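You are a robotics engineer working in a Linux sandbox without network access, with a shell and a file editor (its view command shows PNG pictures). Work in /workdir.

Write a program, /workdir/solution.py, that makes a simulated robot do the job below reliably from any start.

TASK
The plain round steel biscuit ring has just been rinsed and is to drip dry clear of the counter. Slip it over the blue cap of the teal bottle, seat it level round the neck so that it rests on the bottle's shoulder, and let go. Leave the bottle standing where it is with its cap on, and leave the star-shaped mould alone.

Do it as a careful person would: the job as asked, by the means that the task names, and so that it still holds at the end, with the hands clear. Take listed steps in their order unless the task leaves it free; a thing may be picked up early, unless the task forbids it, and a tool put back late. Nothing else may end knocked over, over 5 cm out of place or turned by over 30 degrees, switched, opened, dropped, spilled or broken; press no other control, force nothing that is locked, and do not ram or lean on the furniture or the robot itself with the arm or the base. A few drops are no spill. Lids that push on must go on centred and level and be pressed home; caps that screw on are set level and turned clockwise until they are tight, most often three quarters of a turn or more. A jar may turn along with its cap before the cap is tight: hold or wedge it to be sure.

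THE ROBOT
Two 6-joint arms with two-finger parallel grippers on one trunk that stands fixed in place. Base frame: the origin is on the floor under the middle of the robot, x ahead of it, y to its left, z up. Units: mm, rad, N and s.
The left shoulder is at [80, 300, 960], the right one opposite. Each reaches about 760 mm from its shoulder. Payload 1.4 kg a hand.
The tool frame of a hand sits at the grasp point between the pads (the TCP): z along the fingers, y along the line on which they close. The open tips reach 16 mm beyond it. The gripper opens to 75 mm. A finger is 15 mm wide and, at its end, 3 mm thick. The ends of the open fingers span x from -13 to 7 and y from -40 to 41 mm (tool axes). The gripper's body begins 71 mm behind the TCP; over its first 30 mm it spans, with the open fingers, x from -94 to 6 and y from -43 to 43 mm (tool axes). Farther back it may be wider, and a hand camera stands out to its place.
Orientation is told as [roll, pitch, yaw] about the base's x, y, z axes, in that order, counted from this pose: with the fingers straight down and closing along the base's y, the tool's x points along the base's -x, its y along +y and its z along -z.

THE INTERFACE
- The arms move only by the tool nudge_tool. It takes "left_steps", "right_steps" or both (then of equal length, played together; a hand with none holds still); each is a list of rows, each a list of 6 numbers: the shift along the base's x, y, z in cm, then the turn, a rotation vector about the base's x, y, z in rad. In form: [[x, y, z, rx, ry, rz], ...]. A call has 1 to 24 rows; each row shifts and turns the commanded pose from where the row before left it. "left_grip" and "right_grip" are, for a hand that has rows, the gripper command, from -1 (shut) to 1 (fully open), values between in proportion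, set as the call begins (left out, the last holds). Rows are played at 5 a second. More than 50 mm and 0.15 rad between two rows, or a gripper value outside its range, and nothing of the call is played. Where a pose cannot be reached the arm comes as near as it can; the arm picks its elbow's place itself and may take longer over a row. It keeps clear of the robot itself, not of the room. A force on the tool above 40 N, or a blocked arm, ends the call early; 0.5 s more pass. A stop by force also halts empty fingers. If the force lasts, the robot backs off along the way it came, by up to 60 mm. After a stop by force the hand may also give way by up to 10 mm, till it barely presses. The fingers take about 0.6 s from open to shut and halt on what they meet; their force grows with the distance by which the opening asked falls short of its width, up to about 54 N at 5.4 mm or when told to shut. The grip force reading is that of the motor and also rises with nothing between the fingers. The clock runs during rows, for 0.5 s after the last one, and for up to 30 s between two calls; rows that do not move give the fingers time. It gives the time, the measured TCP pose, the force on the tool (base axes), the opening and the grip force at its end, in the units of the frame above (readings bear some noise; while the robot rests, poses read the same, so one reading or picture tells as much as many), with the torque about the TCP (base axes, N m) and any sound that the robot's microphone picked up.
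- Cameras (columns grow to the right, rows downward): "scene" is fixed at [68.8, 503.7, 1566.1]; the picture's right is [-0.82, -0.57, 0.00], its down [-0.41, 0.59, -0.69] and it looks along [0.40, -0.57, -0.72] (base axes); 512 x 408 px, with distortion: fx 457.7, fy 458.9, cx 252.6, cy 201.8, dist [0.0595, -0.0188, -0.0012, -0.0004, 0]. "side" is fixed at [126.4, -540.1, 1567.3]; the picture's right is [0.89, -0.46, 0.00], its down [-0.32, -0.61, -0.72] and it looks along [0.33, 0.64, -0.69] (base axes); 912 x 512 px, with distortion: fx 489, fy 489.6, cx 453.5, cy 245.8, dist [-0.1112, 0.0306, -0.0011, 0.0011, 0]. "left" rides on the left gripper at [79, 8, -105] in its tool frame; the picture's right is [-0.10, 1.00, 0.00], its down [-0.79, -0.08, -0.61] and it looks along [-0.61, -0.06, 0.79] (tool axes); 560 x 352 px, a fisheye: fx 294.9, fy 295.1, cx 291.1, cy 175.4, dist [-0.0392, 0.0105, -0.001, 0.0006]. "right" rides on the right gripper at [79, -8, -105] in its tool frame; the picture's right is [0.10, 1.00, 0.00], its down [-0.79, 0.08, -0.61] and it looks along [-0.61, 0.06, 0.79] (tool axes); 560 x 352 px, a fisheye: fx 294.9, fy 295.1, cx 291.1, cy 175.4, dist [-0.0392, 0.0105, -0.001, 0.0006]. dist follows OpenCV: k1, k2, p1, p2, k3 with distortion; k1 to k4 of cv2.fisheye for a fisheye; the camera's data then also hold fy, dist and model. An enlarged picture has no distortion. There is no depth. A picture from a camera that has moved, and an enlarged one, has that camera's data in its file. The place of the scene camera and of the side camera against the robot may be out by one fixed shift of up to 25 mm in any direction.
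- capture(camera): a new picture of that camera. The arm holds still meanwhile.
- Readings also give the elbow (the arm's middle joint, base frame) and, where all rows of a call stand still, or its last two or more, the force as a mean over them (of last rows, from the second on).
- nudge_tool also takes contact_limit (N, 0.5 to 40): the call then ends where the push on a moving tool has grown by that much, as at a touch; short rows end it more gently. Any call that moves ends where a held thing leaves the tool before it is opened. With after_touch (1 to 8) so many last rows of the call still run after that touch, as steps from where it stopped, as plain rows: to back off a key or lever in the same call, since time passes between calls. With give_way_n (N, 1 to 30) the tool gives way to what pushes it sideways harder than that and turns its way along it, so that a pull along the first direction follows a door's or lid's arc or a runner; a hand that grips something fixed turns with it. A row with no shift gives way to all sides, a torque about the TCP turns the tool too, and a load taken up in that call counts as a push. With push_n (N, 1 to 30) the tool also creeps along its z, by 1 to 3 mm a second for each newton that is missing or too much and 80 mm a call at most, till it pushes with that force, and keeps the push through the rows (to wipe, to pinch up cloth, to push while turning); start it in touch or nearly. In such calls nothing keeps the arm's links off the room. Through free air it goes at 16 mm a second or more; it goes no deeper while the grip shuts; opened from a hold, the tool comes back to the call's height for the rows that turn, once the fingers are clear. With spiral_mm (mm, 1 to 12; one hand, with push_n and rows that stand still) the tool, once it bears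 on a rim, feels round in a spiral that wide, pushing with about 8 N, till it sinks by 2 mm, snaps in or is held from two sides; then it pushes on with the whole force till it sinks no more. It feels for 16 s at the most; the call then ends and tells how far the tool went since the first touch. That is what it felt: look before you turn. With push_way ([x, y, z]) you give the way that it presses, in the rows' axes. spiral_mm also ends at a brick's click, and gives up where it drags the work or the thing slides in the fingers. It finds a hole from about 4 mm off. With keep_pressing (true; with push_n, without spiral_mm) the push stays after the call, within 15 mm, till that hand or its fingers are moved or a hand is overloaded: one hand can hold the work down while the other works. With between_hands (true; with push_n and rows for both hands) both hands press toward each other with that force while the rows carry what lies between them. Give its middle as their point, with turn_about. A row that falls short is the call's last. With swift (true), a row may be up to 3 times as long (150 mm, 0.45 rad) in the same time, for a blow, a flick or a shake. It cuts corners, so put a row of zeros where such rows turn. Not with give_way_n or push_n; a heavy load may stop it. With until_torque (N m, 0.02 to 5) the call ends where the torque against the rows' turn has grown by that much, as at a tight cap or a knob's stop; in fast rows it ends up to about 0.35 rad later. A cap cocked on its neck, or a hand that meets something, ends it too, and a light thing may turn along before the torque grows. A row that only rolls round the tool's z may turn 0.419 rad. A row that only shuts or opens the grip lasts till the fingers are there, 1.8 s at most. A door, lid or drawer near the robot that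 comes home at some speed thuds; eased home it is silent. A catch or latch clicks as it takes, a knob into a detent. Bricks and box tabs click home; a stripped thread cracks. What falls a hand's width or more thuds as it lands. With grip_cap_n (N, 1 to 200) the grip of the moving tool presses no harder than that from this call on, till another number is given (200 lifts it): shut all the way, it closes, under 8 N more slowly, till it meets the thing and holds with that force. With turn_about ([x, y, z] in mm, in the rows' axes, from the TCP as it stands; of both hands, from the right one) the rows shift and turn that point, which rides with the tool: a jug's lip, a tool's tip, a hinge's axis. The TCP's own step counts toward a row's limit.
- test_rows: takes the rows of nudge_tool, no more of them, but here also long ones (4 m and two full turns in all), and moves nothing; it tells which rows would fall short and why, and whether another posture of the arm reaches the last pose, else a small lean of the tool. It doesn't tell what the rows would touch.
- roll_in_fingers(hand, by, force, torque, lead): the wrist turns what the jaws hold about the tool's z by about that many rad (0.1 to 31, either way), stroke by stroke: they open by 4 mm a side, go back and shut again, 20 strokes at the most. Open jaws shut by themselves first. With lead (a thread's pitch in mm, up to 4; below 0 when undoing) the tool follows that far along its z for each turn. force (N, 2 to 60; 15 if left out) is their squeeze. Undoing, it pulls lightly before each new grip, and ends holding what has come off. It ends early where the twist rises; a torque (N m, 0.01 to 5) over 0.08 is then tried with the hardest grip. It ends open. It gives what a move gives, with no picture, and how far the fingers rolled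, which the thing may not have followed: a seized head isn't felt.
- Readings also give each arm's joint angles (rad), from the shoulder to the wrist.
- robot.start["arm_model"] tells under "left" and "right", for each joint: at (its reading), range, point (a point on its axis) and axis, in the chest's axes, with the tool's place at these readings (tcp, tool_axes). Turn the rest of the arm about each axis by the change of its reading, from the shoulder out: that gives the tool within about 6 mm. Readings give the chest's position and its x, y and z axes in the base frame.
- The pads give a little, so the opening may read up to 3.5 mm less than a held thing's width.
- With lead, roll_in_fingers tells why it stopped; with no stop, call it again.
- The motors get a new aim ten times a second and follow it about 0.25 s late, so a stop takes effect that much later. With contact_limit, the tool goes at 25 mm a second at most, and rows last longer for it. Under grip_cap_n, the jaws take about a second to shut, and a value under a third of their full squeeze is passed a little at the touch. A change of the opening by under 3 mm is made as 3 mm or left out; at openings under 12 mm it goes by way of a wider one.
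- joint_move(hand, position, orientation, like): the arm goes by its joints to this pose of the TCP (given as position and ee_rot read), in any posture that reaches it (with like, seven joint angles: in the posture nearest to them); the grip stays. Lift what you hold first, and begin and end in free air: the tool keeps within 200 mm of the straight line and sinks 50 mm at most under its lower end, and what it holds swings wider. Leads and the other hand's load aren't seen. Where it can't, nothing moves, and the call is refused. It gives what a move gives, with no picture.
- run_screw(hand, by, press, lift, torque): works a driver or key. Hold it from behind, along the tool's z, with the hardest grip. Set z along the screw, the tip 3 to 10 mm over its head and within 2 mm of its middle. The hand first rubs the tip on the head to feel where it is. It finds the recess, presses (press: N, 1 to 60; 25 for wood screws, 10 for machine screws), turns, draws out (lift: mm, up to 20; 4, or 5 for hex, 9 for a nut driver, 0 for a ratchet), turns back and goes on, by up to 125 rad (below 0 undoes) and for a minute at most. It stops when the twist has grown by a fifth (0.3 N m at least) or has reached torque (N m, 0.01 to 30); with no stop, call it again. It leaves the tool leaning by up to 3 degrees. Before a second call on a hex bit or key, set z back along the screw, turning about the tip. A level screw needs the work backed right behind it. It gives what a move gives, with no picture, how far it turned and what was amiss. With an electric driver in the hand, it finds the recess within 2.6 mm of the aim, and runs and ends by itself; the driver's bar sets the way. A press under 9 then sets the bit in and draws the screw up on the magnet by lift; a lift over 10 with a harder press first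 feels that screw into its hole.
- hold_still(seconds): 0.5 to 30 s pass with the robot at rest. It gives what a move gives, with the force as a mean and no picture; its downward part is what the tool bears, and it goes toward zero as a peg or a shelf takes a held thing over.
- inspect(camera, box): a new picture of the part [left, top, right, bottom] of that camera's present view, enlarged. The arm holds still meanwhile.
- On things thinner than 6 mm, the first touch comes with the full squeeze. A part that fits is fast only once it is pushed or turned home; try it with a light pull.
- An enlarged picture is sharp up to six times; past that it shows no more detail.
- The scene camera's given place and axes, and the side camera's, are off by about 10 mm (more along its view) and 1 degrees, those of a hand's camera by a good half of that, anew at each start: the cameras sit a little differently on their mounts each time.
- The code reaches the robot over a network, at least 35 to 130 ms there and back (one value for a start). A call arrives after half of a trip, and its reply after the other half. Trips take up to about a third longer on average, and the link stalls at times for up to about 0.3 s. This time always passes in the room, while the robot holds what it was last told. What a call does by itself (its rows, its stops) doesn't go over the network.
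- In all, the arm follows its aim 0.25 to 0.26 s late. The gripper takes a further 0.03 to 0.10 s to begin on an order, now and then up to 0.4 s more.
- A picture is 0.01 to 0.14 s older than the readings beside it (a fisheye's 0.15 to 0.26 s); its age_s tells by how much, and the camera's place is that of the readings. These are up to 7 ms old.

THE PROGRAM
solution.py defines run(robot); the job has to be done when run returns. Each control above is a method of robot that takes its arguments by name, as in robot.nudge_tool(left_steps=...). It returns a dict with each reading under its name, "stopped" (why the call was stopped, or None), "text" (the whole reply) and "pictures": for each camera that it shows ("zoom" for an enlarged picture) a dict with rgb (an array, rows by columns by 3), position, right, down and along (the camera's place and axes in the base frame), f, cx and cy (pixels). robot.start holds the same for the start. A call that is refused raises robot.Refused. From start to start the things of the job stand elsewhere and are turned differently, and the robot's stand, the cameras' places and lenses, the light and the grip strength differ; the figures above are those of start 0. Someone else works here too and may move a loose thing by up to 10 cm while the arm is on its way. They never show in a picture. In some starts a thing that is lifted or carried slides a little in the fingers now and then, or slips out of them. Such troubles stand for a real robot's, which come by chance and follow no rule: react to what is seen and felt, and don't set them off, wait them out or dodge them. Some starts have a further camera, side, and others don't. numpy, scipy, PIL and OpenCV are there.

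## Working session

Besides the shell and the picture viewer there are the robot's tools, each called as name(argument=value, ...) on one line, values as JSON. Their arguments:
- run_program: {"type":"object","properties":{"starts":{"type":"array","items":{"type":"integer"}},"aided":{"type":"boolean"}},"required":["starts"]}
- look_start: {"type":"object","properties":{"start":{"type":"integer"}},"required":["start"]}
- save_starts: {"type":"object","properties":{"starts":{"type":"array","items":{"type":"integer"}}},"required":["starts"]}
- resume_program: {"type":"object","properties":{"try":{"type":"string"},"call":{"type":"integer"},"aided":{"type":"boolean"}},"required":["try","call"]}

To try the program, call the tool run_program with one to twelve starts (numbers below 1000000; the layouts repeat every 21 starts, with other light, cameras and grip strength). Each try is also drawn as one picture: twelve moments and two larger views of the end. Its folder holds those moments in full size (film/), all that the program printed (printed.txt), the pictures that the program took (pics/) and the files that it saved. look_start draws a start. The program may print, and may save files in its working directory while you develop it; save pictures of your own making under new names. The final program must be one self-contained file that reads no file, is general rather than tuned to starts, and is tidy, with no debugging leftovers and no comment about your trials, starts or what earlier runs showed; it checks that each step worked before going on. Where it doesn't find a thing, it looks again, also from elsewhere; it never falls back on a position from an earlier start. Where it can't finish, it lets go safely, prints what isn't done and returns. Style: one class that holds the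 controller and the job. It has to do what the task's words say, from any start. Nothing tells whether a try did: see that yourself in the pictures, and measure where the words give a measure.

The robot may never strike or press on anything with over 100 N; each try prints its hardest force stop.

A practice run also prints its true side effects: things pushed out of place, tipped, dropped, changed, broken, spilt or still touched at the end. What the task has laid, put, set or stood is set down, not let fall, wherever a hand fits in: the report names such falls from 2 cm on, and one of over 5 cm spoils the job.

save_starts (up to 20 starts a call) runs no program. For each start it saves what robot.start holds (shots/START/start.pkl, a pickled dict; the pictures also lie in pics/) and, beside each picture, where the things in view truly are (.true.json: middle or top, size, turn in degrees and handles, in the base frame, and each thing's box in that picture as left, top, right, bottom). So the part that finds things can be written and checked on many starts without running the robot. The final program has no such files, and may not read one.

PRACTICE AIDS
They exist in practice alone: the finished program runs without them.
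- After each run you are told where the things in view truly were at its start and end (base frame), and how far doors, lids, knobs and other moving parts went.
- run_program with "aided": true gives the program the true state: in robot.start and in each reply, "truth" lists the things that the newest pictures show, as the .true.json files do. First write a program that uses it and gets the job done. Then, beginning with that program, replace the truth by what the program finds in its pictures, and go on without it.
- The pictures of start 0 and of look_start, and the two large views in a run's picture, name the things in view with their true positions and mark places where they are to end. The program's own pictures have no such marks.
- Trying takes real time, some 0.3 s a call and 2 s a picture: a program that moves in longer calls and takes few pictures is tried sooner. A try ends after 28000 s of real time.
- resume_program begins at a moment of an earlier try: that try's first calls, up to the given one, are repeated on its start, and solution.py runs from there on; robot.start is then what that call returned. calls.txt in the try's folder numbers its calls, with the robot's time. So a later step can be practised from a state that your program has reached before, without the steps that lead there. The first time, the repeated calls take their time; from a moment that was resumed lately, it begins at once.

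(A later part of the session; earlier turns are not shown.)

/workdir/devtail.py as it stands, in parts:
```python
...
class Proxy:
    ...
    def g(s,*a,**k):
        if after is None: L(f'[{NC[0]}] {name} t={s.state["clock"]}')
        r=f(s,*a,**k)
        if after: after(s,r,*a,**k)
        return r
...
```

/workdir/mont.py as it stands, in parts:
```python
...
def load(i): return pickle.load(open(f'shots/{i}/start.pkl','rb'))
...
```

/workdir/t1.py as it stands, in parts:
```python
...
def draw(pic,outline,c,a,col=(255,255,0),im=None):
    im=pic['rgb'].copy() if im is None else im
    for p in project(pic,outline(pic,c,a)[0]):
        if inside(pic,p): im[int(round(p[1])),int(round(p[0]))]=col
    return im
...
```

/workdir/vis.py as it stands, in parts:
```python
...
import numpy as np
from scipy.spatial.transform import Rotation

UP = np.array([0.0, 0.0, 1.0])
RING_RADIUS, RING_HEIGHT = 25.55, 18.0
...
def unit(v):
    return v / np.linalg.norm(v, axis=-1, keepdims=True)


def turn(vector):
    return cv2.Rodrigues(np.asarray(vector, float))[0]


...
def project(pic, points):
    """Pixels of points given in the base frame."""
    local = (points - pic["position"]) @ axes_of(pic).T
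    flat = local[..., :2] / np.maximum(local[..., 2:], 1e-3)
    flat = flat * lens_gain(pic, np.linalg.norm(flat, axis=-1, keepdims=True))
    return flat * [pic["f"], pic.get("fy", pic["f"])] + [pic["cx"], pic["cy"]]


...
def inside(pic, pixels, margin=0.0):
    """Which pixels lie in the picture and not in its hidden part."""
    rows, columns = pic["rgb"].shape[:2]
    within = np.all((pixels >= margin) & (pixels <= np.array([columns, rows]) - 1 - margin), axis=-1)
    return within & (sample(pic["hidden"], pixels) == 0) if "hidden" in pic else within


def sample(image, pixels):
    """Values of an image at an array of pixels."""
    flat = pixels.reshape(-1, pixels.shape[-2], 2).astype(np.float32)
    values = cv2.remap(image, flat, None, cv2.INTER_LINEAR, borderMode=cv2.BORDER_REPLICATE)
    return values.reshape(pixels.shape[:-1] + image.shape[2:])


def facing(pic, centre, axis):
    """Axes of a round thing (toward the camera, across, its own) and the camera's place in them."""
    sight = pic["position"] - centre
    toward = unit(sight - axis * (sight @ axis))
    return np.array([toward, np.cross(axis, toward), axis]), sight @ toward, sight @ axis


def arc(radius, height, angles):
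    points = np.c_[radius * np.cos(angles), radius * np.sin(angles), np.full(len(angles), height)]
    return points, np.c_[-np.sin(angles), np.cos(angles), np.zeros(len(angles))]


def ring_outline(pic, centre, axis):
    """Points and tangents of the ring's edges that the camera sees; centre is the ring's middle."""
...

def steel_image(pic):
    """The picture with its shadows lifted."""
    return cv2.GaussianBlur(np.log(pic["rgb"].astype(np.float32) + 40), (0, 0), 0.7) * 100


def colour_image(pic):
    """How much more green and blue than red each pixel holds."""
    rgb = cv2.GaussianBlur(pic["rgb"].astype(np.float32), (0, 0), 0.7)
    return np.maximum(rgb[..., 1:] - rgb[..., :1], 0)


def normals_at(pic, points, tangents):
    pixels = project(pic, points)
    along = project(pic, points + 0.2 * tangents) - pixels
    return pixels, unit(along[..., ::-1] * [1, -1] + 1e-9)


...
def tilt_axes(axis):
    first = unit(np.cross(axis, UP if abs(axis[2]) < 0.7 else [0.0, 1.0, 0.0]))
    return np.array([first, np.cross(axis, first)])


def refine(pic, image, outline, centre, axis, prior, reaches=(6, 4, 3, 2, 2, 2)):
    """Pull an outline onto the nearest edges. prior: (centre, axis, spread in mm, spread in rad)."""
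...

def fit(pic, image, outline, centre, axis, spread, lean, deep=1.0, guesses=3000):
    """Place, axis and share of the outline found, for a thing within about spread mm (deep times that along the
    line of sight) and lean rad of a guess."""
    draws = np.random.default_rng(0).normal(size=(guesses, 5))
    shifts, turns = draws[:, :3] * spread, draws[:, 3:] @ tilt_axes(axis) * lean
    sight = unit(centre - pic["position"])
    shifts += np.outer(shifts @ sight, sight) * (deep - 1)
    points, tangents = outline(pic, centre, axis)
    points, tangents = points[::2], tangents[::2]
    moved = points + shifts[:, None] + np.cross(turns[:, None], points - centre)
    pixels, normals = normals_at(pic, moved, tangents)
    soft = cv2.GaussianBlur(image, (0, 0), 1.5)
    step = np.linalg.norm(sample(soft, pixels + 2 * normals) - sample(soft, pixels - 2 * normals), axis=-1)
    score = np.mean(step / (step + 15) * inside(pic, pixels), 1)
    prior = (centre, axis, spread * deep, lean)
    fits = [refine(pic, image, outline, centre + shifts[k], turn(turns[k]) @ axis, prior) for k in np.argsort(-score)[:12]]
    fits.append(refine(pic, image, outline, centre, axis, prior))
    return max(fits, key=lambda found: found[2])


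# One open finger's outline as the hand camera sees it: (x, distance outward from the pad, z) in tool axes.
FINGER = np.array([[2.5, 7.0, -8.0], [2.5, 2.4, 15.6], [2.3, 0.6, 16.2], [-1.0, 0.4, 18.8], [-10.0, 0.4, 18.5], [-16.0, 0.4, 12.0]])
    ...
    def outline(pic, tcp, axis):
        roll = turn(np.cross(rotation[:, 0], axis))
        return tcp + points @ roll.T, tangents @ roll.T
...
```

View /workdir/pics/z.png

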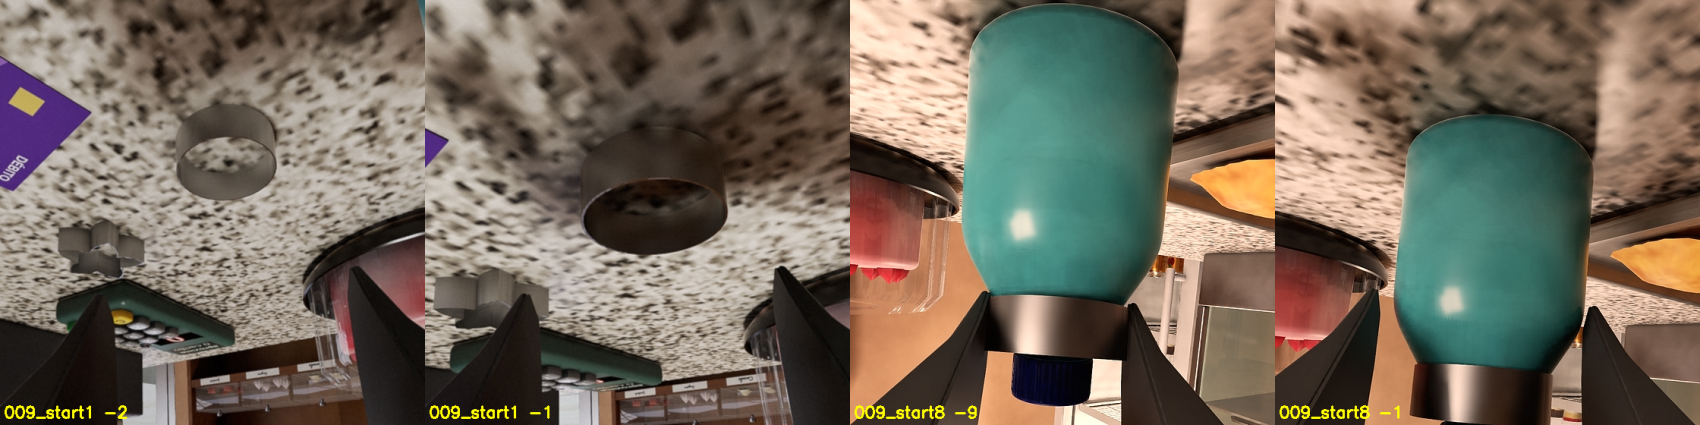

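```bash
cd /workdir && grep -E "fit (cap|ring)" runs/009_start8/log.txt | sed -n 8,36p | cut -c1-120; cat > t6.py <<'E'
from t1 import *
def masked(e):
    pic=dict(e['pic']); p,R=e['pose']
    c,a,q=fit(pic,steel_image(pic),ring_outline,p+R@[-3,0,9],UP,4,.05)
    hidden = np.zeros(pic["rgb"].shape[:2], np.uint8)
    cv2.fillConvexPoly(hidden, cv2.convexHull(project(pic, ring_outline(pic, c, a)[0]).astype(np.int32)), 255)
    pic['hidden']=cv2.dilate(hidden, np.ones((13, 13), np.uint8))
    return pic,c,a,q
if __name__=='__main__':
    P=pickle.load(open(f'runs/{sys.argv[1]}/pics.pkl','rb')); ims=[]
    for k in map(int,sys.argv[2].split(',')):
        e=P[k]; pic,c,a,q=masked(e); top=c+e['cap'][0]-e['ring'][0]
        t,ax,qb=fit(pic,colour_image(pic),bottle_outline,top,UP,3,.01)
        print(k,'ring',np.degrees(a[:2]),round(q,2),'bottle err',t-top,np.degrees(ax[:2]),round(qb,2))
        im=draw(pic,bottle_outline,top,UP,(255,0,0)); im=draw(pic,bottle_outline,t,ax,im=im); im=draw(pic,ring_outline,c,a,(0,255,0),im=im)
        ci=np.clip(np.dstack([colour_image(pic)[...,0]*0,colour_image(pic)])*3,0,255).astype(np.uint8)
        ims.append(np.vstack([im,draw(pic,bottle_outline,t,ax,im=ci)]))
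    cv2.imwrite('pics/z.png',np.hstack(ims)[...,::-1])
E
grep "pic#" runs/009_start8/log.txt | sed -n 8,20p | cut -c1-140; python t6.py 009_start8 11,12,13
```

```text
    fit ring [ 645.6 -112.6  909.4] err [ 4.6 -1.6  0.4] ax [-0.2  0.1] true 0 q 0.78
    fit ring [ 555.2    2.1 1062.4] err [ 6.2 -1.9  0.4] ax [0.7 0.4] true 1 q 0.90
    fit cap [ 590.4   20.7 1018.8] err [10.4  0.7 -0.2] ax [-0.3 -0.4] true 0 q 0.69
    fit ring [ 589.3   21.  1042.9] err [ 6.3 -1.   1.9] ax [-1.  -0.6] true 1 q 0.92
    fit cap [ 589.4   20.7 1020.3] err [9.4 0.7 1.3] ax [-0.1 -0. ] true 0 q 0.53
    fit ring [ 587.9   20.1 1003. ] err [ 5.9 -1.9  1. ] ax [ 0.1 -0. ] true 0 q 0.81
    fit cap [ 590.5   20.8 1020.7] err [10.5  0.8  1.7] ax [ 0.1 -0.2] true 0 q 0.43
    fit ring [ 590.3   20.  1002.7] err [ 5.3 -2.   1.7] ax [-0.   0.2] true 0 q 0.80
    fit cap [ 591.    20.7 1020.6] err [11.   0.7  1.6] ax [ 0.1 -0.1] true 0 q 0.44
    fit ring [590.6  20.5 995.1] err [ 5.6 -1.5  1.1] ax [-0.4 -0. ] true 0 q 0.85
    fit cap [ 591.8   21.3 1020.4] err [ 8.8 -0.7  1.4] ax [ 0.1 -0.3] true 0 q 0.34
    fit ring [591.3  20.9 992.8] err [ 5.3 -2.1  1.8] ax [7.2 1.9] true 9 q 0.98
    fit cap [ 592.9   22.8 1020.4] err [9.9 0.8 1.4] ax [-0.1  0.1] true 0 q 0.43
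    fit ring [590.5  19.9 992.5] err [ 4.5 -3.1  1.5] ax [7.8 2.3] true 9 q 0.98
    fit ring [590.6  20.1 992.6] err [ 4.6 -2.9  1.6] ax [7.9 2.3] true 9 q 0.98
    fit ring [591.6  19.9 993.4] err [ 5.6 -3.1  2.4] ax [7.7 2.1] true 9 q 0.96
    fit ring [592.6  20.8 992.7] err [ 6.6 -2.2  0.7] ax [8.  2.4] true 9 q 0.91
    fit ring [592.6  20.9 992.7] err [ 6.6 -2.1  0.7] ax [8.1 2.4] true 9 q 0.90
    fit cap [ 592.    21.  1020.3] err [ 9.  -1.   1.3] ax [ 0.2 -0.2] true 0 q 0.35
    fit ring [ 591.1   22.8 1003. ] err [ 6.1 -0.2  1. ] ax [ 0.1 -0.4] true 0 q 0.96
    fit cap [ 591.2   22.2 1020.3] err [8.2 1.2 1.3] ax [ 0.2 -0.2] true 0 q 0.40
    fit ring [ 592.8   23.8 1003.1] err [ 5.8 -0.2  1.1] ax [-0.1 -0.4] true 0 q 0.96
    fit cap [ 590.8   22.5 1019.9] err [7.8 1.5 0.9] ax [ 0.1 -0.1] true 0 q 0.38
    fit ring [594.3  26.2 992.4] err [5.3 1.2 0.4] ax [-0.6 -0.4] true 1 q 0.92
    fit cap [ 596.    26.5 1019.8] err [7.  1.5 0.8] ax [-0.2 -0.4] true 0 q 0.31
    fit ring [593.6  24.7 992.6] err [ 4.6 -0.3  0.6] ax [ 0.2 -0.1] true 0 q 0.96
    fit cap [ 596.9   26.5 1020.4] err [7.9 1.5 1.4] ax [ 0.  -0.1] true 0 q 0.39
    fit ring [594.6  23.8 993.3] err [ 5.6 -1.2  1.3] ax [ 0.3 -0.1] true 0 q 0.92
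    fit ring [594.2  23.4 992.9] err [ 5.2 -1.6  0.9] ax [ 0.2 -0.1] true 0 q 0.89
[13]  pic#7 right zoom camoff [  79.7   -8.1 -104.7] true ring [ 640. -110.  909.] cap [ 580.   20. 1019.]
[17]  pic#8 right zoom camoff [  79.8   -8.  -104.4] true ring [ 640. -110.  909.] cap [ 580.   20. 1019.]
[19]  pic#9 right zoom camoff [  79.8   -8.1 -104.4] true ring [ 641. -111.  909.] cap [ 580.   20. 1019.]
[23]  pic#10 right zoom camoff [  79.7   -7.8 -104.5] true ring [ 549.    4. 1062.] cap [ 580.   20. 1019.]
[27]  pic#11 right zoom camoff [  79.8   -8.  -104.6] true ring [ 583.   22. 1041.] cap [ 580.   20. 1019.]
[29]  pic#12 right zoom camoff [  80.    -8.3 -104.8] true ring [ 582.   22. 1002.] cap [ 580.   20. 1019.]
[34]  pic#13 right zoom camoff [  79.7   -7.9 -104.8] true ring [ 585.   22. 1001.] cap [ 580.   20. 1019.]
[36]  pic#14 right zoom camoff [  79.9   -8.1 -104.6] true ring [585.  22. 994.] cap [ 583.   22. 1019.]
[38]  pic#15 right zoom camoff [  79.9   -8.1 -104.5] true ring [586.  23. 991.] cap [ 583.   22. 1019.]
[43]  pic#16 right zoom camoff [  79.7   -7.9 -104.5] true ring [586.  23. 991.] cap [ 583.   22. 1019.]
[48]  pic#17 right zoom camoff [  80.    -7.8 -104.7] true ring [586.  23. 991.] cap [ 583.   22. 1019.]
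[53]  pic#18 right zoom camoff [  79.8   -8.  -104.7] true ring [586.  23. 991.] cap [ 583.   22. 1019.]
[55]  pic#19 right zoom camoff [  79.8   -8.2 -104.5] true ring [586.  23. 992.] cap [ 583.   22. 1019.]
11 ring [-1.  -0.6] 0.92 bottle err [ 2.2  1.2 -0.1] [-0.1 -0.2] 0.51Traceback (most recent call last):
  File "/workdir/t6.py", line 15, in <module>
    im=draw(pic,bottle_outline,top,UP,(255,0,0)); im=draw(pic,bottle_outline,t,ax,im=im); im=draw(pic,ring_outline,c,a,(0,255,0),im=im)
  File "/workdir/t1.py", line 8, in draw
    if inside(pic,p): im[int(round(p[1])),int(round(p[0]))]=col
       ~~~~~~^^^^^^^
  File "/workdir/vis.py", line 77, in inside
    return within & (sample(pic["hidden"], pixels) == 0) if "hidden" in pic else within
                     ~~~~~~^^^^^^^^^^^^^^^^^^^^^^^
  File "/workdir/vis.py", line 82, in sample
    flat = pixels.reshape(-1, pixels.shape[-2], 2).astype(np.float32)
                              ~~~~~~~~~~~~^^^^
IndexError: tuple index out of range
```

View /workdir/pics/z.png

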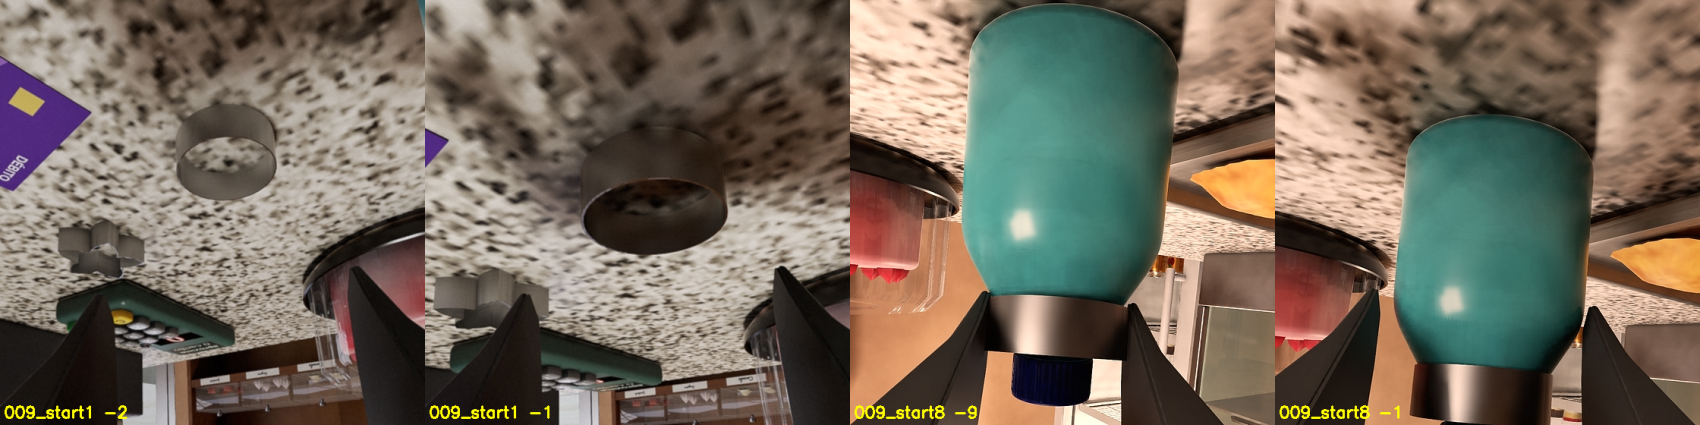

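```bash
cd /workdir && sed -i 's/if inside(pic,p): im/if inside(pic,p[None])[0]: im/' t1.py && python t6.py 009_start8 11,12,14
```

```text
11 ring [-1.  -0.6] 0.92 bottle err [ 2.2  1.2 -0.1] [-0.1 -0.2] 0.51
12 ring [ 0.1 -0. ] 0.81 bottle err [1.8 1.3 0.7] [-0.  -0.4] 0.42
14 ring [-0.4 -0. ] 0.84 bottle err [2.1 0.3 0.3] [ 0.  -0.4] 0.35
```

View /workdir/pics/z.png

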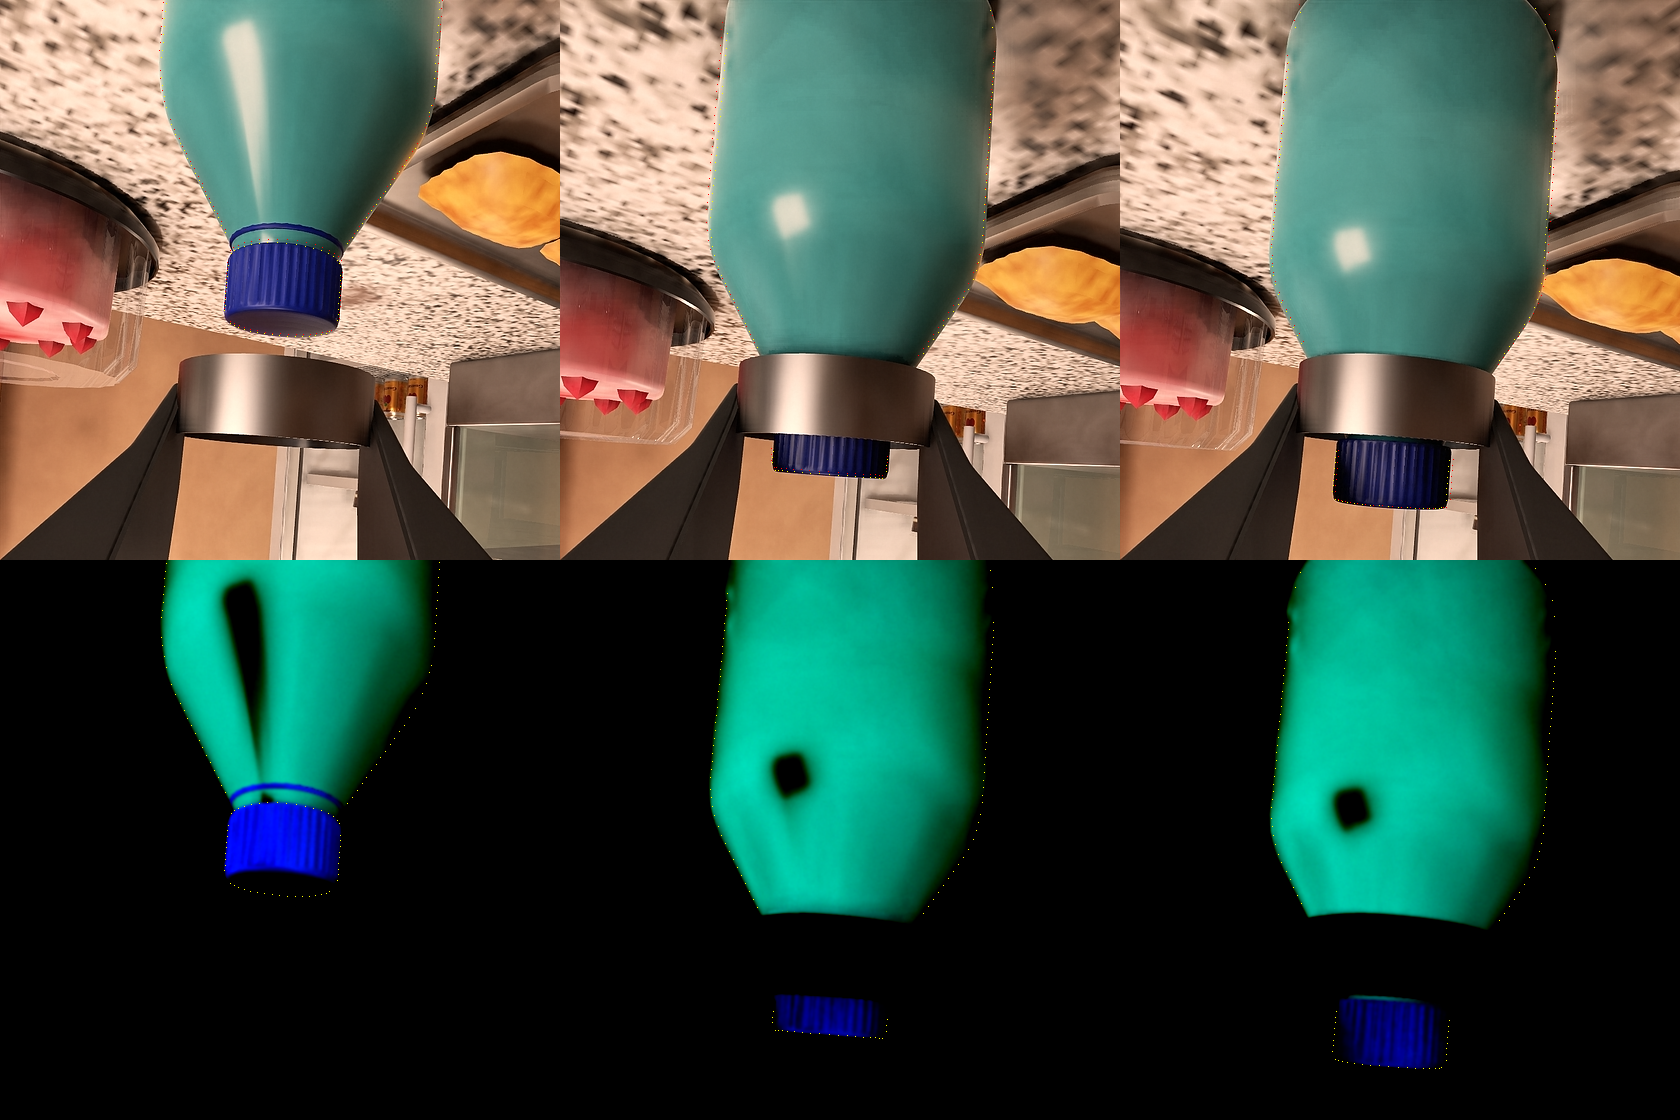

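```bash
cd /workdir && cat > t7.py <<'E'
from t6 import *
def entries():
    for st in (0,5,8):
        for e in pickle.load(open(f'runs/006_start{st}/log.pkl','rb')):
            if st and e['tag'] in('before','above','around','low','seat','open'):
                e=dict(e); e['ring']=(np.array(e['ring']['centre']),0); e['cap']=(np.array(e['cap']['centre'])+8*UP,0); yield f'6_{st}{e["tag"]}',e
    for d in sys.argv[1:]:
        for k,e in enumerate(pickle.load(open(f'runs/{d}/pics.pkl','rb'))[:36]):
            if e['ring'][0][2]>980 and e['pic']['rgb'].shape==(560,560,3) and np.linalg.norm(e['pose'][0]-e['ring'][0])<25: yield f'{d} {k}',e
for n,e in entries():
    pic,c,a,q=masked(e); top=c+e['cap'][0]-e['ring'][0]
    u=unit((top-pic['position'])*[1,1,0]); Z=np.array([u,np.cross(UP,u),UP]).T
    out=f'{n:16s} ringq {q:.2f}'
    for im in (colour_image(pic),steel_image(pic)):
        t,ax,qb=fit(pic,im,bottle_outline,top+[2,-1,1],UP,3,.02)
        out+=f' | {(t-top)@Z} {np.degrees((ax@Z)[:2])} {qb:.2f}'
    print(out)
E
python t7.py 009_start8
```

```text
6_5before        ringq 0.57 | [ 3.  -0.3 -4.1] [1.2 2.8] 0.83 | [ 3.6 -0.3 -4.3] [1.3 2.7] 0.86
6_5above         ringq 0.65 | [ 3.5 -1.6 -1.2] [1.2 2.8] 0.76 | [ 4.1 -1.6 -1.6] [1.4 2.8] 0.89
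6_5around        ringq 0.71 | [-0.2 -0.3  0.7] [0.7 0.5] 0.16 | [-0.8  0.9  9.5] [0.6 1. ] 0.41
6_5low           ringq 0.59 | [-0.9 -3.6  0.7] [0.9 1.5] 0.17 | [-0.7 -3.5  5.9] [0.9 1.4] 0.41
6_5seat          ringq 0.64 | [-1.  -3.8 -0.6] [0.9 1.5] 0.16 | [ 0.3 -3.1 -1.3] [0.2 1.5] 0.44
6_5open          ringq 0.80 | [ 6.2 -3.5 -0.7] [-0.8  1.2] 0.13 | [ 6.7 -2.2 -1.2] [-1.3  2. ] 0.51
6_8before        ringq 0.89 | [ 4.4  1.  -1. ] [ 0.3 -1.5] 0.76 | [0.9 1.1 0.5] [ 0.3 -1.5] 0.96
6_8above         ringq 0.89 | [ 3.2  0.7 -0.3] [ 0.2 -1.4] 0.58 | [-0.4  0.7  1.1] [-0.1 -1.5] 0.95
6_8around        ringq 0.82 | [ 4.3 -0.4 -0.8] [-1.  -1.2] 0.45 | [1.  0.1 0.6] [ 0.5 -1.3] 0.85
6_8low           ringq 0.79 | [ 5.7 -1.3 -1.3] [-0.9 -1.5] 0.46 | [ 1.7  0.7 -0.1] [ 0.9 -1. ] 0.68
6_8seat          ringq 0.54 | [ 5.5 -9.7 -0.2] [-1.  -0.3] 0.29 | [  4.2 -11.    0.1] [-0.2 -1.4] 0.88
6_8open          ringq 0.78 | [ 4.1 -0.7 -1.3] [-1.  -1.1] 0.50 | [ 0.9 -0.8 -0.9] [ 0.3 -1.5] 0.92
009_start8 10    ringq 0.90 | [ 4.   0.1 -0.2] [-0.3 -0.3] 0.69 | [0.9 0.3 1.2] [-0.2 -0.1] 0.93
009_start8 11    ringq 0.92 | [ 2.4 -0.2 -0. ] [-0.3 -0.1] 0.51 | [ 0.  -0.1  0.9] [-0.1 -0.1] 0.92
009_start8 12    ringq 0.81 | [ 2.4 -0.5  0.9] [-0.6 -0.8] 0.44 | [-0.2  0.5  1. ] [-0.1 -0. ] 0.91
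009_start8 13    ringq 0.80 | [ 2.3 -0.8 -0.1] [-0.4 -0.5] 0.42 | [ 0.4 -0.2  0.1] [-0.2 -0. ] 0.90
009_start8 14    ringq 0.84 | [ 1.9 -1.6  0.3] [-0.3 -0.9] 0.36 | [ 0.  -0.6  0.4] [-0.1 -0. ] 0.90
009_start8 15    ringq 0.97 | [ 3.8  0.1 -0.4] [-0.4  0.1] 0.43 | [ 0.5  0.  -0.4] [-0.1 -0. ] 0.89
009_start8 16    ringq 0.98 | [ 4.3 -0.9 -1.2] [-0.3 -0.5] 0.45 | [ 1.2  0.  -0.6] [ 0.1 -0. ] 0.81
009_start8 17    ringq 0.93 | [ 3.5 -0.3 -0.8] [-0.5 -0.2] 0.41 | [ 0.8  0.  -0.5] [-0.2 -0.1] 0.87
009_start8 18    ringq 0.59 | [ 6.  -0.3  1.9] [-0.8 -0.1] 0.25 | [ 1.3 -2.1 -1.7] [0.  0.7] 0.57
009_start8 19    ringq 0.86 | [ 3.3 -1.7  0. ] [-0.5 -1. ] 0.38 | [ 0.8 -0.4  0.5] [-0.  -0.1] 0.85
009_start8 20    ringq 0.85 | [ 3.6 -1.7 -0.1] [-0.5 -0.9] 0.38 | [ 1.  -0.4  0.4] [-0.2 -0.1] 0.87
009_start8 21    ringq 0.96 | [ 2.5 -0.3  0.4] [-0.1 -0.7] 0.40 | [-0.5  0.8  0.7] [-0.  0.] 0.91
009_start8 22    ringq 0.96 | [ 2.6 -0.1 -0.2] [-0.2 -0.6] 0.39 | [-0.3  0.8  0.1] [-0.  0.] 0.92
009_start8 23    ringq 0.91 | [ 2.4 -1.1  0.5] [-0.3 -0.8] 0.33 | [-0.7  0.1  0.5] [0.1 0. ] 0.83
009_start8 24    ringq 0.97 | [ 3.4 -1.1  0.8] [-0.5 -0.6] 0.40 | [0.8 0.  0.7] [ 0. -0.] 0.84
009_start8 25    ringq 0.92 | [4.6 0.  0.6] [-0.4  0.2] 0.44 | [0.3 0.1 0.6] [-0.  -0.1] 0.89
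009_start8 26    ringq 0.89 | [ 3.1 -1.1  0.6] [-0.2 -0.8] 0.38 | [0.6 0.1 0.6] [ 0.1 -0. ] 0.92
009_start8 27    ringq 0.82 | [ 5.4 -1.8  0.7] [-0.9 -1.6] 0.34 | [0.6 0.9 0.5] [-0.  -0.1] 0.88
009_start8 28    ringq 0.82 | [ 5.4 -1.8  0.7] [-0.9 -1.5] 0.31 | [0.5 0.9 0.5] [-0.  -0.1] 0.89
009_start8 29    ringq 0.79 | [ 4.  -0.7  0.2] [-1.  -0.5] 0.46 | [0.8 0.3 1. ] [-0.1 -0. ] 0.89
009_start8 30    ringq 0.82 | [ 4.2 -2.4  0.1] [-0.3 -1.9] 0.37 | [0.6 0.3 0.3] [-0.2 -0.1] 0.89
009_start8 31    ringq 0.85 | [ 3.4 -1.2  0.1] [-0.5 -0.5] 0.32 | [ 1.1 -0.4  0.1] [-0.1 -0. ] 0.92
009_start8 32    ringq 0.96 | [ 4.6 -0.2  0.6] [-0.6  0.3] 0.41 | [ 1.7 -0.4  0.5] [ 0.1 -0.1] 0.93
009_start8 33    ringq 0.90 | [ 4.9 -0.3  0.7] [-0.5  0.3] 0.42 | [ 1.1 -0.4  0.6] [-0.1 -0.1] 0.91
009_start8 34    ringq 0.84 | [ 6.2 -2.   1. ] [-1.  -0.9] 0.30 | [0.1 0.4 0.6] [ 0.1 -0. ] 0.90
009_start8 35    ringq 0.83 | [ 4.6 -2.1  0.7] [-0.6 -1.6] 0.30 | [0.1 0.5 0.6] [ 0. -0.] 0.91
```

```bash
cd /workdir && cat > t8.py <<'E'
from t1 import *
def img(pic,off,bl): return cv2.GaussianBlur(np.log(pic["rgb"].astype(np.float32) + off), (0, 0), bl) * 100
for d,ks,err in (('009_start1',[7],[4,-7,9]),('007_start1',[5,6,7],[-7,-4,12]),('007_start5',[5,6,7],[5,-2,-1]),('007_start8',[5,6,7],[5,-2,1])):
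    P=pickle.load(open(f'runs/{d}/pics.pkl','rb'))
    for k in ks:
        e=P[k]; pic=e['pic']; g=e['ring'][0]+err; out=f'{d} {k}'
        for off,bl in((40,.7),(15,.7),(15,1.)):
            im=img(pic,off,bl)
            c,a,q=fit(pic,im,ring_outline,g,UP,4,.04,deep=2)
            u=unit((g-pic['position'])*[1,1,0]); v=np.cross(UP,u)
            f=[fit(pic,im,ring_outline,g+o,UP,4,.04,deep=2)[2] for o in(45*v,-45*v,-30*u+20*v,60*u)]
            out+=f' | {c-g} {np.degrees(a[:2])} {q:.2f} false {max(f):.2f}'
        print(out)
E
python t8.py
```

```text
009_start1 7 | [ 0.7  0.6 -1.8] [0.2 0.3] 0.71 false 0.54 | [ 0.6  0.7 -1.8] [0.2 0.2] 0.76 false 0.58 | [ 0.6  0.7 -1.8] [0.2 0.2] 0.74 false 0.56
007_start1 5 | [-0.2 -0.6  0.9] [-0.4 -0.4] 0.80 false 0.51 | [-0.1 -0.6  0.9] [-0.4 -0.4] 0.84 false 0.53 | [-0.  -0.6  0.8] [-0.5 -0.4] 0.82 false 0.52
007_start1 6 | [-0.2 -0.7  0.4] [0.1 0.6] 0.80 false 0.53 | [-0.1 -0.7  0.4] [0.1 0.6] 0.83 false 0.59 | [-0.1 -0.8  0.3] [0.1 0.6] 0.80 false 0.54
007_start1 7 | [-0.  -0.4  0.4] [-0.1  0.4] 0.72 false 0.55 | [ 0.  -0.4  0.4] [-0.1  0.4] 0.76 false 0.57 | [ 0.1 -0.4  0.3] [-0.1  0.5] 0.75 false 0.56
007_start5 5 | [ 0.8  0.2 -0.5] [0.1 0. ] 0.73 false 0.49 | [ 0.8  0.2 -0.5] [0.1 0. ] 0.76 false 0.52 | [ 1.   0.1 -0.6] [0.  0.1] 0.76 false 0.51
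007_start5 6 | [-0.5 -1.2 -1. ] [-0.5  0. ] 0.81 false 0.65 | [-0.4 -1.3 -1.1] [-0.5  0. ] 0.83 false 0.67 | [-0.2 -1.4 -1.1] [-0.6  0. ] 0.82 false 0.57
007_start5 7 | [-1.6 -0.8 -0.7] [-0.4  0.2] 0.80 false 0.53 | [-1.6 -0.8 -0.8] [-0.3  0.2] 0.81 false 0.65 | [-1.7 -0.8 -0.7] [-0.3  0.2] 0.83 false 0.59
007_start8 5 | [ 0.6 -0.3  1.4] [-0.7 -0.5] 0.91 false 0.77 | [ 0.7 -0.2  1.4] [-0.7 -0.5] 0.91 false 0.84 | [ 0.9 -0.2  1.3] [-0.8 -0.5] 0.90 false 0.80
007_start8 6 | [-0.1 -0.8 -1. ] [0.1 0.2] 0.89 false 0.56 | [-0.  -0.8 -1. ] [0.1 0.2] 0.92 false 0.65 | [ 0.  -0.7 -1. ] [0.  0.1] 0.86 false 0.55
007_start8 7 | [-0.  -0.7 -1.2] [0.5 0.2] 0.78 false 0.67 | [-0.1 -0.7 -1.2] [0.5 0.2] 0.81 false 0.68 | [-0.1 -0.7 -1.2] [0.5 0.3] 0.75 false 0.66
```

```bash
cd /workdir && python - <<'E'
s=open('vis.py').read()
s=s.replace('''def steel_image(pic):
    """The picture with its shadows lifted."""
    return cv2.GaussianBlur(np.log(pic["rgb"].astype(np.float32) + 40), (0, 0), 0.7) * 100
''','''def edge_image(pic):
    """The picture with its shadows lifted."""
    return cv2.GaussianBlur(np.log(pic["rgb"].astype(np.float32) + 25), (0, 0), 0.7) * 100
''')
s=s.replace('''# One open finger's outline''','''def fit_ring(pic, centre, axis, spread, lean, deep=1.0):
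    """Like fit, for the ring; the share is marked down unless the near wall is in view and plain from top to bottom."""
    image = edge_image(pic)
    centre, axis, quality = fit(pic, image, ring_outline, centre, axis, spread, lean, deep)
    wall = np.stack([arc(RING_RADIUS, height, np.linspace(-0.9, 0.9, 25))[0] for height in np.linspace(-6, 6, 7)], 1)
    pixels = project(pic, centre + wall @ facing(pic, centre, axis)[0])
    rough = np.median(np.std(sample(image, pixels).mean(-1), axis=1))
    return centre, axis, quality * inside(pic, pixels).mean() * np.interp(rough, [5, 12], [1, 0.3]), rough


# One open finger's outline''')
open('vis.py','w').write(s)
E
sed -i 's/steel_image/edge_image/g' job.py t*.py exp*.py
cat > t8.py <<'E'
from t1 import *
for d in('009_start1','007_start1','007_start5','007_start8','009_start8'):
    P=pickle.load(open(f'runs/{d}/pics.pkl','rb'))[:18]
    for k,e in enumerate(P):
        pic=e['pic']; g=e['ring'][0]
        if 'dist' in pic or not inside(pic,project(pic,g[None]),30)[0]: continue
        c,a,q,r=fit_ring(pic,g,UP,9,.04,1.5); g=c
        u=unit((g-pic['position'])*[1,1,0]); v=np.cross(UP,u)
        f=[fit_ring(pic,g+o,UP,4,.04,2)[2:] for o in(45*v,-45*v,-30*u+20*v,60*u,np.array([40,-133,0.]))]
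        print(d,k,f'{q:.2f} {r:.1f} false',' '.join('%.2f/%.1f'%x for x in f))
E
python t8.py
```

```text
009_start1 2 0.78 2.6 false 0.19/10.2 0.13/19.7 0.12/16.5 0.21/9.4 0.00/0.0
009_start1 3 0.79 6.0 false 0.19/11.8 0.24/11.1 0.35/7.3 0.16/23.9 0.19/12.8
009_start1 6 0.84 3.5 false 0.14/12.1 0.17/11.6 0.12/16.8 0.15/23.3 0.27/9.9
009_start1 7 0.63 6.5 false 0.12/15.8 0.14/15.6 0.11/11.9 0.16/17.5 0.32/7.9
007_start1 2 0.78 2.6 false 0.23/9.4 0.13/19.7 0.12/16.7 0.21/9.4 0.00/0.0
007_start1 3 0.78 5.9 false 0.17/11.8 0.28/10.1 0.37/6.3 0.15/23.3 0.17/13.9
007_start1 4 0.84 3.9 false 0.16/11.6 0.14/14.7 0.11/16.9 0.15/23.8 0.28/9.9
007_start1 5 0.75 6.0 false 0.15/25.9 0.14/16.7 0.12/18.2 0.16/13.2 0.28/9.4
007_start1 6 0.35 10.7 false 0.13/11.4 0.13/20.4 0.10/20.0 0.26/10.2 0.40/4.3
007_start1 7 0.23 15.2 false 0.12/24.2 0.13/17.8 0.12/22.4 0.36/9.0 0.48/2.8
007_start1 8 0.80 2.6 false 0.14/13.8 0.15/23.8 0.12/12.5 0.58/5.4 0.08/38.0
007_start5 2 0.15 15.3 false 0.11/13.4 0.14/11.4 0.09/15.1 0.19/9.7 0.00/0.0
007_start5 3 0.84 5.5 false 0.34/8.3 0.24/10.4 0.17/10.8 0.18/11.6 0.18/12.8
007_start5 4 0.81 3.2 false 0.15/12.8 0.14/12.5 0.17/10.9 0.13/21.6 0.17/14.5
007_start5 5 0.65 6.4 false 0.15/16.4 0.15/14.3 0.12/16.2 0.36/7.5 0.11/13.8
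007_start5 6 0.25 12.9 false 0.17/30.8 0.13/13.3 0.12/20.3 0.42/8.2 0.17/8.0
007_start5 7 0.25 19.8 false 0.17/26.6 0.12/11.8 0.12/22.8 0.44/7.5 0.41/3.8
007_start5 8 0.89 1.6 false 0.17/15.0 0.16/23.4 0.23/9.7 0.51/6.9 0.05/48.5
007_start8 1 0.66 7.7 false 0.45/4.7 0.17/11.6 0.18/10.8 0.36/8.3 0.00/2.5
007_start8 2 0.80 3.4 false 0.32/5.8 0.13/14.7 0.28/7.6 0.14/16.7 0.17/15.5
007_start8 3 0.83 5.9 false 0.35/7.6 0.17/11.9 0.20/10.6 0.46/6.9 0.16/11.8
007_start8 4 0.86 4.7 false 0.14/14.1 0.16/18.1 0.13/17.6 0.40/7.6 0.02/13.8
007_start8 5 0.67 7.7 false 0.17/17.5 0.19/21.9 0.15/18.7 0.24/35.8 0.00/23.2
007_start8 6 0.27 12.6 false 0.54/6.6 0.18/24.1 0.15/18.1 0.52/5.8 0.00/16.8
007_start8 7 0.24 13.6 false 0.63/5.6 0.16/27.5 0.15/17.9 0.15/43.5 0.00/12.1
007_start8 8 0.84 4.8 false 0.17/21.3 0.16/15.1 0.15/33.2 0.46/3.5 0.00/18.5
009_start8 1 0.66 7.7 false 0.45/4.7 0.17/11.6 0.18/10.8 0.36/8.3 0.00/2.5
009_start8 2 0.80 3.4 false 0.32/5.9 0.13/14.7 0.30/7.2 0.14/16.7 0.17/15.5
009_start8 3 0.75 6.9 false 0.30/9.2 0.23/11.1 0.29/9.0 0.57/6.3 0.40/7.2
009_start8 6 0.86 3.6 false 0.17/11.2 0.15/15.2 0.14/16.4 0.40/7.4 0.02/11.6
009_start8 7 0.81 6.0 false 0.15/16.6 0.18/18.1 0.12/18.1 0.18/23.1 0.00/11.8
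009_start8 8 0.20 25.3 false 0.51/6.4 0.19/30.7 0.16/13.9 0.68/4.4 0.00/12.9
009_start8 9 0.41 9.9 false 0.53/6.6 0.19/28.7 0.18/14.3 0.65/4.5 0.00/11.7
009_start8 10 0.94 4.4 false 0.18/12.4 0.18/10.3 0.17/29.2 0.38/7.9 0.00/24.0
009_start8 11 0.92 4.2 false 0.32/9.0 0.16/11.3 0.17/31.3 0.55/2.5 0.00/33.3
009_start8 12 0.83 4.7 false 0.16/23.7 0.13/20.0 0.17/11.7 0.65/2.6 0.00/18.4
009_start8 13 0.82 4.9 false 0.27/9.9 0.14/22.0 0.26/10.1 0.61/2.9 0.00/18.2
009_start8 14 0.85 4.5 false 0.38/8.6 0.13/17.9 0.15/16.6 0.66/3.0 0.00/16.7
009_start8 15 0.94 1.6 false 0.17/16.8 0.12/22.4 0.15/14.7 0.57/0.8 0.00/17.8
009_start8 16 0.98 3.5 false 0.16/37.9 0.13/16.9 0.46/5.5 0.71/2.4 0.00/31.4
009_start8 17 0.90 3.4 false 0.16/41.5 0.12/13.9 0.31/7.9 0.58/0.9 0.00/11.5
```

```bash
cd /workdir && python - <<'E'
s=open('vis.py').read()
s=s.replace("rough = np.median(np.std(sample(image, pixels).mean(-1), axis=1))","rough = np.abs(np.diff(sample(image, pixels).mean(-1), 2, axis=1)).mean()").replace("np.linspace(-6, 6, 7)], 1)","np.linspace(-6, 6, 6)], 1)").replace("np.interp(rough, [5, 12], [1, 0.3])","np.interp(rough, [5, 10], [1, 0.3])")
open('vis.py','w').write(s)
E
python t8.py
```

```text
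009_start1 2 0.78 1.3 false 0.12/15.2 0.13/23.1 0.12/30.0 0.11/14.3 0.00/0.2
009_start1 3 0.88 3.2 false 0.18/25.2 0.19/26.4 0.14/15.4 0.16/25.9 0.19/14.3
009_start1 6 0.84 2.1 false 0.14/26.4 0.15/20.8 0.12/30.1 0.15/38.4 0.33/7.8
009_start1 7 0.75 4.5 false 0.12/32.2 0.14/32.0 0.10/18.1 0.16/34.2 0.45/4.3
007_start1 2 0.78 1.3 false 0.12/15.6 0.13/23.1 0.12/29.9 0.11/14.3 0.00/0.2
007_start1 3 0.85 2.8 false 0.16/21.3 0.17/17.5 0.22/8.5 0.15/31.7 0.17/10.3
007_start1 4 0.84 2.3 false 0.14/24.9 0.14/30.3 0.11/30.0 0.15/39.0 0.36/7.4
007_start1 5 0.83 3.7 false 0.15/33.1 0.14/23.7 0.12/26.4 0.16/26.9 0.15/11.3
007_start1 6 0.68 6.2 false 0.11/29.5 0.13/36.9 0.10/24.4 0.20/9.5 0.12/11.2
007_start1 7 0.71 5.4 false 0.12/34.2 0.13/33.7 0.12/35.3 0.18/15.2 0.21/9.0
007_start1 8 0.80 3.7 false 0.14/30.4 0.15/42.0 0.12/24.4 0.54/5.8 0.08/33.0
007_start5 2 0.15 22.6 false 0.11/19.9 0.11/20.8 0.09/21.1 0.11/13.8 0.00/0.4
007_start5 3 0.89 2.6 false 0.15/13.9 0.16/20.5 0.12/18.9 0.16/24.5 0.18/11.6
007_start5 4 0.81 2.3 false 0.15/25.5 0.14/30.1 0.12/19.7 0.13/28.3 0.17/17.3
007_start5 5 0.76 3.1 false 0.15/38.0 0.15/27.2 0.12/22.5 0.15/17.4 0.11/15.9
007_start5 6 0.81 5.1 false 0.17/41.9 0.13/18.8 0.12/32.7 0.19/17.9 0.25/5.0
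007_start5 7 0.84 4.7 false 0.17/27.1 0.12/21.1 0.12/30.7 0.17/11.9 0.41/2.6
007_start5 8 0.89 1.9 false 0.17/34.8 0.16/40.7 0.13/17.0 0.63/4.3 0.05/122.5
007_start8 1 0.90 3.9 false 0.27/7.9 0.15/22.4 0.13/12.1 0.16/18.4 0.00/0.3
007_start8 2 0.80 1.2 false 0.14/9.2 0.13/24.0 0.11/12.9 0.14/25.4 0.17/19.0
007_start8 3 0.92 3.1 false 0.14/10.6 0.16/22.9 0.14/13.9 0.17/12.7 0.15/14.6
007_start8 4 0.86 1.2 false 0.14/18.6 0.16/29.1 0.13/17.5 0.16/19.0 0.02/15.8
007_start8 5 0.91 1.9 false 0.17/25.9 0.19/42.4 0.15/23.1 0.24/34.3 0.00/54.0
007_start8 6 0.90 3.2 false 0.19/28.7 0.18/36.5 0.15/26.4 0.56/1.4 0.00/29.7
007_start8 7 0.81 3.8 false 0.20/32.7 0.16/36.6 0.15/20.7 0.15/61.8 0.00/25.4
007_start8 8 0.84 1.4 false 0.17/26.8 0.16/31.6 0.15/30.3 0.46/1.0 0.00/28.4
009_start8 1 0.90 3.9 false 0.27/7.9 0.15/22.4 0.13/12.1 0.16/18.4 0.00/0.3
009_start8 2 0.80 1.2 false 0.15/9.1 0.13/24.0 0.13/9.7 0.14/25.4 0.17/19.0
009_start8 3 0.93 3.4 false 0.15/12.1 0.18/18.2 0.14/16.8 0.20/16.0 0.16/12.1
009_start8 6 0.86 1.4 false 0.14/20.8 0.15/28.2 0.14/19.3 0.16/17.8 0.02/16.3
009_start8 7 0.90 1.9 false 0.15/24.9 0.18/36.8 0.12/18.8 0.18/11.3 0.00/36.4
009_start8 8 0.20 21.0 false 0.18/27.8 0.19/49.2 0.16/32.2 0.68/1.3 0.00/26.9
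009_start8 9 0.80 4.6 false 0.19/25.5 0.19/38.2 0.18/28.4 0.65/1.5 0.00/24.3
009_start8 10 0.94 1.9 false 0.18/23.3 0.11/14.2 0.17/32.8 0.48/5.7 0.00/25.6
009_start8 11 0.92 2.0 false 0.16/19.9 0.13/16.8 0.17/28.7 0.55/3.6 0.00/57.7
009_start8 12 0.83 2.2 false 0.16/27.9 0.13/33.6 0.16/23.1 0.65/1.0 0.00/13.3
009_start8 13 0.82 2.1 false 0.16/21.7 0.14/34.5 0.16/21.0 0.61/1.0 0.00/13.2
009_start8 14 0.85 1.9 false 0.18/24.9 0.13/14.1 0.15/24.5 0.66/0.8 0.00/11.6
009_start8 15 0.94 3.0 false 0.17/33.2 0.12/24.2 0.15/28.5 0.57/0.9 0.00/10.5
009_start8 16 0.98 1.6 false 0.16/38.4 0.13/21.2 0.15/25.0 0.71/0.9 0.00/18.3
009_start8 17 0.90 1.6 false 0.16/39.5 0.12/20.9 0.13/19.1 0.58/0.9 0.00/10.0
```

```bash
cd /workdir && cp vis.py vis_a.py && python - <<'E'
s=open('vis.py').read()
s=s.replace("np.interp(rough, [5, 10], [1, 0.3]), rough","np.interp(rough, [7, 13], [1, 0.3])")
open('vis_a.py','w').write(s)
i=s.index("def fit(pic"); j=s.index("def fit_ring(")
s=s[:i]+'''def fit(pic, image, outline, centre, axis, spread, lean, deep=1.0):
    """Place, axis and share of the outline found, for a thing within about spread mm (deep times that along the
    line of sight) and lean rad of a guess. Trial poses are bred from the best, then pulled onto the edges."""
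    sight, random = unit(centre - pic["position"]), np.random.default_rng(0)
    points, tangents = (part[::2] for part in outline(pic, centre, axis))
    scatter = block_diag(spread * (np.eye(3) + (deep - 1) * np.outer(sight, sight)), lean * tilt_axes(axis))
    trials = np.zeros((1, 6))
    for count, width, blur in ((5000, 1.0, 2.5), (20, 0.25, 2.0), (20, 0.1, 1.2)):
        trials = np.repeat(trials[:100], count, 0)
        trials += width * random.normal(size=(len(trials), 5)) @ scatter
        moved = points + trials[:, None, :3] + np.cross(trials[:, None, 3:], points - centre)
        pixels, normals = normals_at(pic, moved, tangents)
        soft, across = cv2.GaussianBlur(image, (0, 0), blur), 1.3 * blur * normals
        step = np.linalg.norm(sample(soft, pixels + across) - sample(soft, pixels - across), axis=-1)
        trials = trials[np.argsort(-np.mean(step / (step + 15) * inside(pic, pixels), 1))]
    prior = (centre, axis, spread * deep, lean)
    starts = [np.zeros(6), *trials[[0, 1, 3, 7, 15, 30, 60, 120, 240, 480]]]
    fits = [refine(pic, image, outline, centre + start[:3], turn(start[3:]) @ axis, prior) for start in starts]
    return max(fits, key=lambda found: found[2])


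'''+s[j:]
s=s.replace("from scipy.spatial","from scipy.linalg import block_diag\nfrom scipy.spatial")
open('vis.py','w').write(s)
E
cat > t9.py <<'E'
import pickle,time,numpy as np,vis,vis_a
from vis import *
rng=np.random.default_rng(1); res={'old':[],'new':[]}; tm={'old':0,'new':0}
for d in('009_start1','007_start1','007_start5','007_start8','009_start8'):
    P=pickle.load(open(f'runs/{d}/pics.pkl','rb'))[:20]
    for k,e in enumerate(P):
        pic=e['pic']; g=e['ring'][0]
        if 'dist' in pic or not inside(pic,project(pic,g[None]),30)[0]: continue
        c,a,q=max((m.fit_ring(pic,g,UP,s,.06,1.5) for m in(vis,vis_a) for s in(6,12)),key=lambda r:r[2])
        if q<.65: print('skip',d,k,q); continue
        for t in range(3):
            o=unit(rng.normal(size=3))*7; ax=turn(np.r_[unit(rng.normal(size=2))*.09,0])@a
            for n,m in(('old',vis_a),('new',vis)):
                t0=time.time(); c2,a2,q2=m.fit_ring(pic,c+o,ax,4,.06); tm[n]+=time.time()-t0
                res[n].append((np.linalg.norm(c2-c)/np.linalg.norm(c-pic['position'])<.012 and a2@a>np.cos(.025),q2))
                if not res[n][-1][0] and n=='new': print(d,k,round(q,2),round(q2,2),(c2-c).round(1),np.degrees(np.arccos(a2@a)).round(1))
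for n in res: print(n,np.mean([r[0] for r in res[n]]),len(res[n]),tm[n]/len(res[n]))
E
python t9.py
```

```text
007_start8 7 0.81 0.77 [ 0.5  0.2 -1.3] 3.2
009_start8 8 0.87 0.19 [3.1 1.9 4. ] 1.0
old 0.9844961240310077 129 0.1346542243809663
new 0.9844961240310077 129 0.20848644056985544
```

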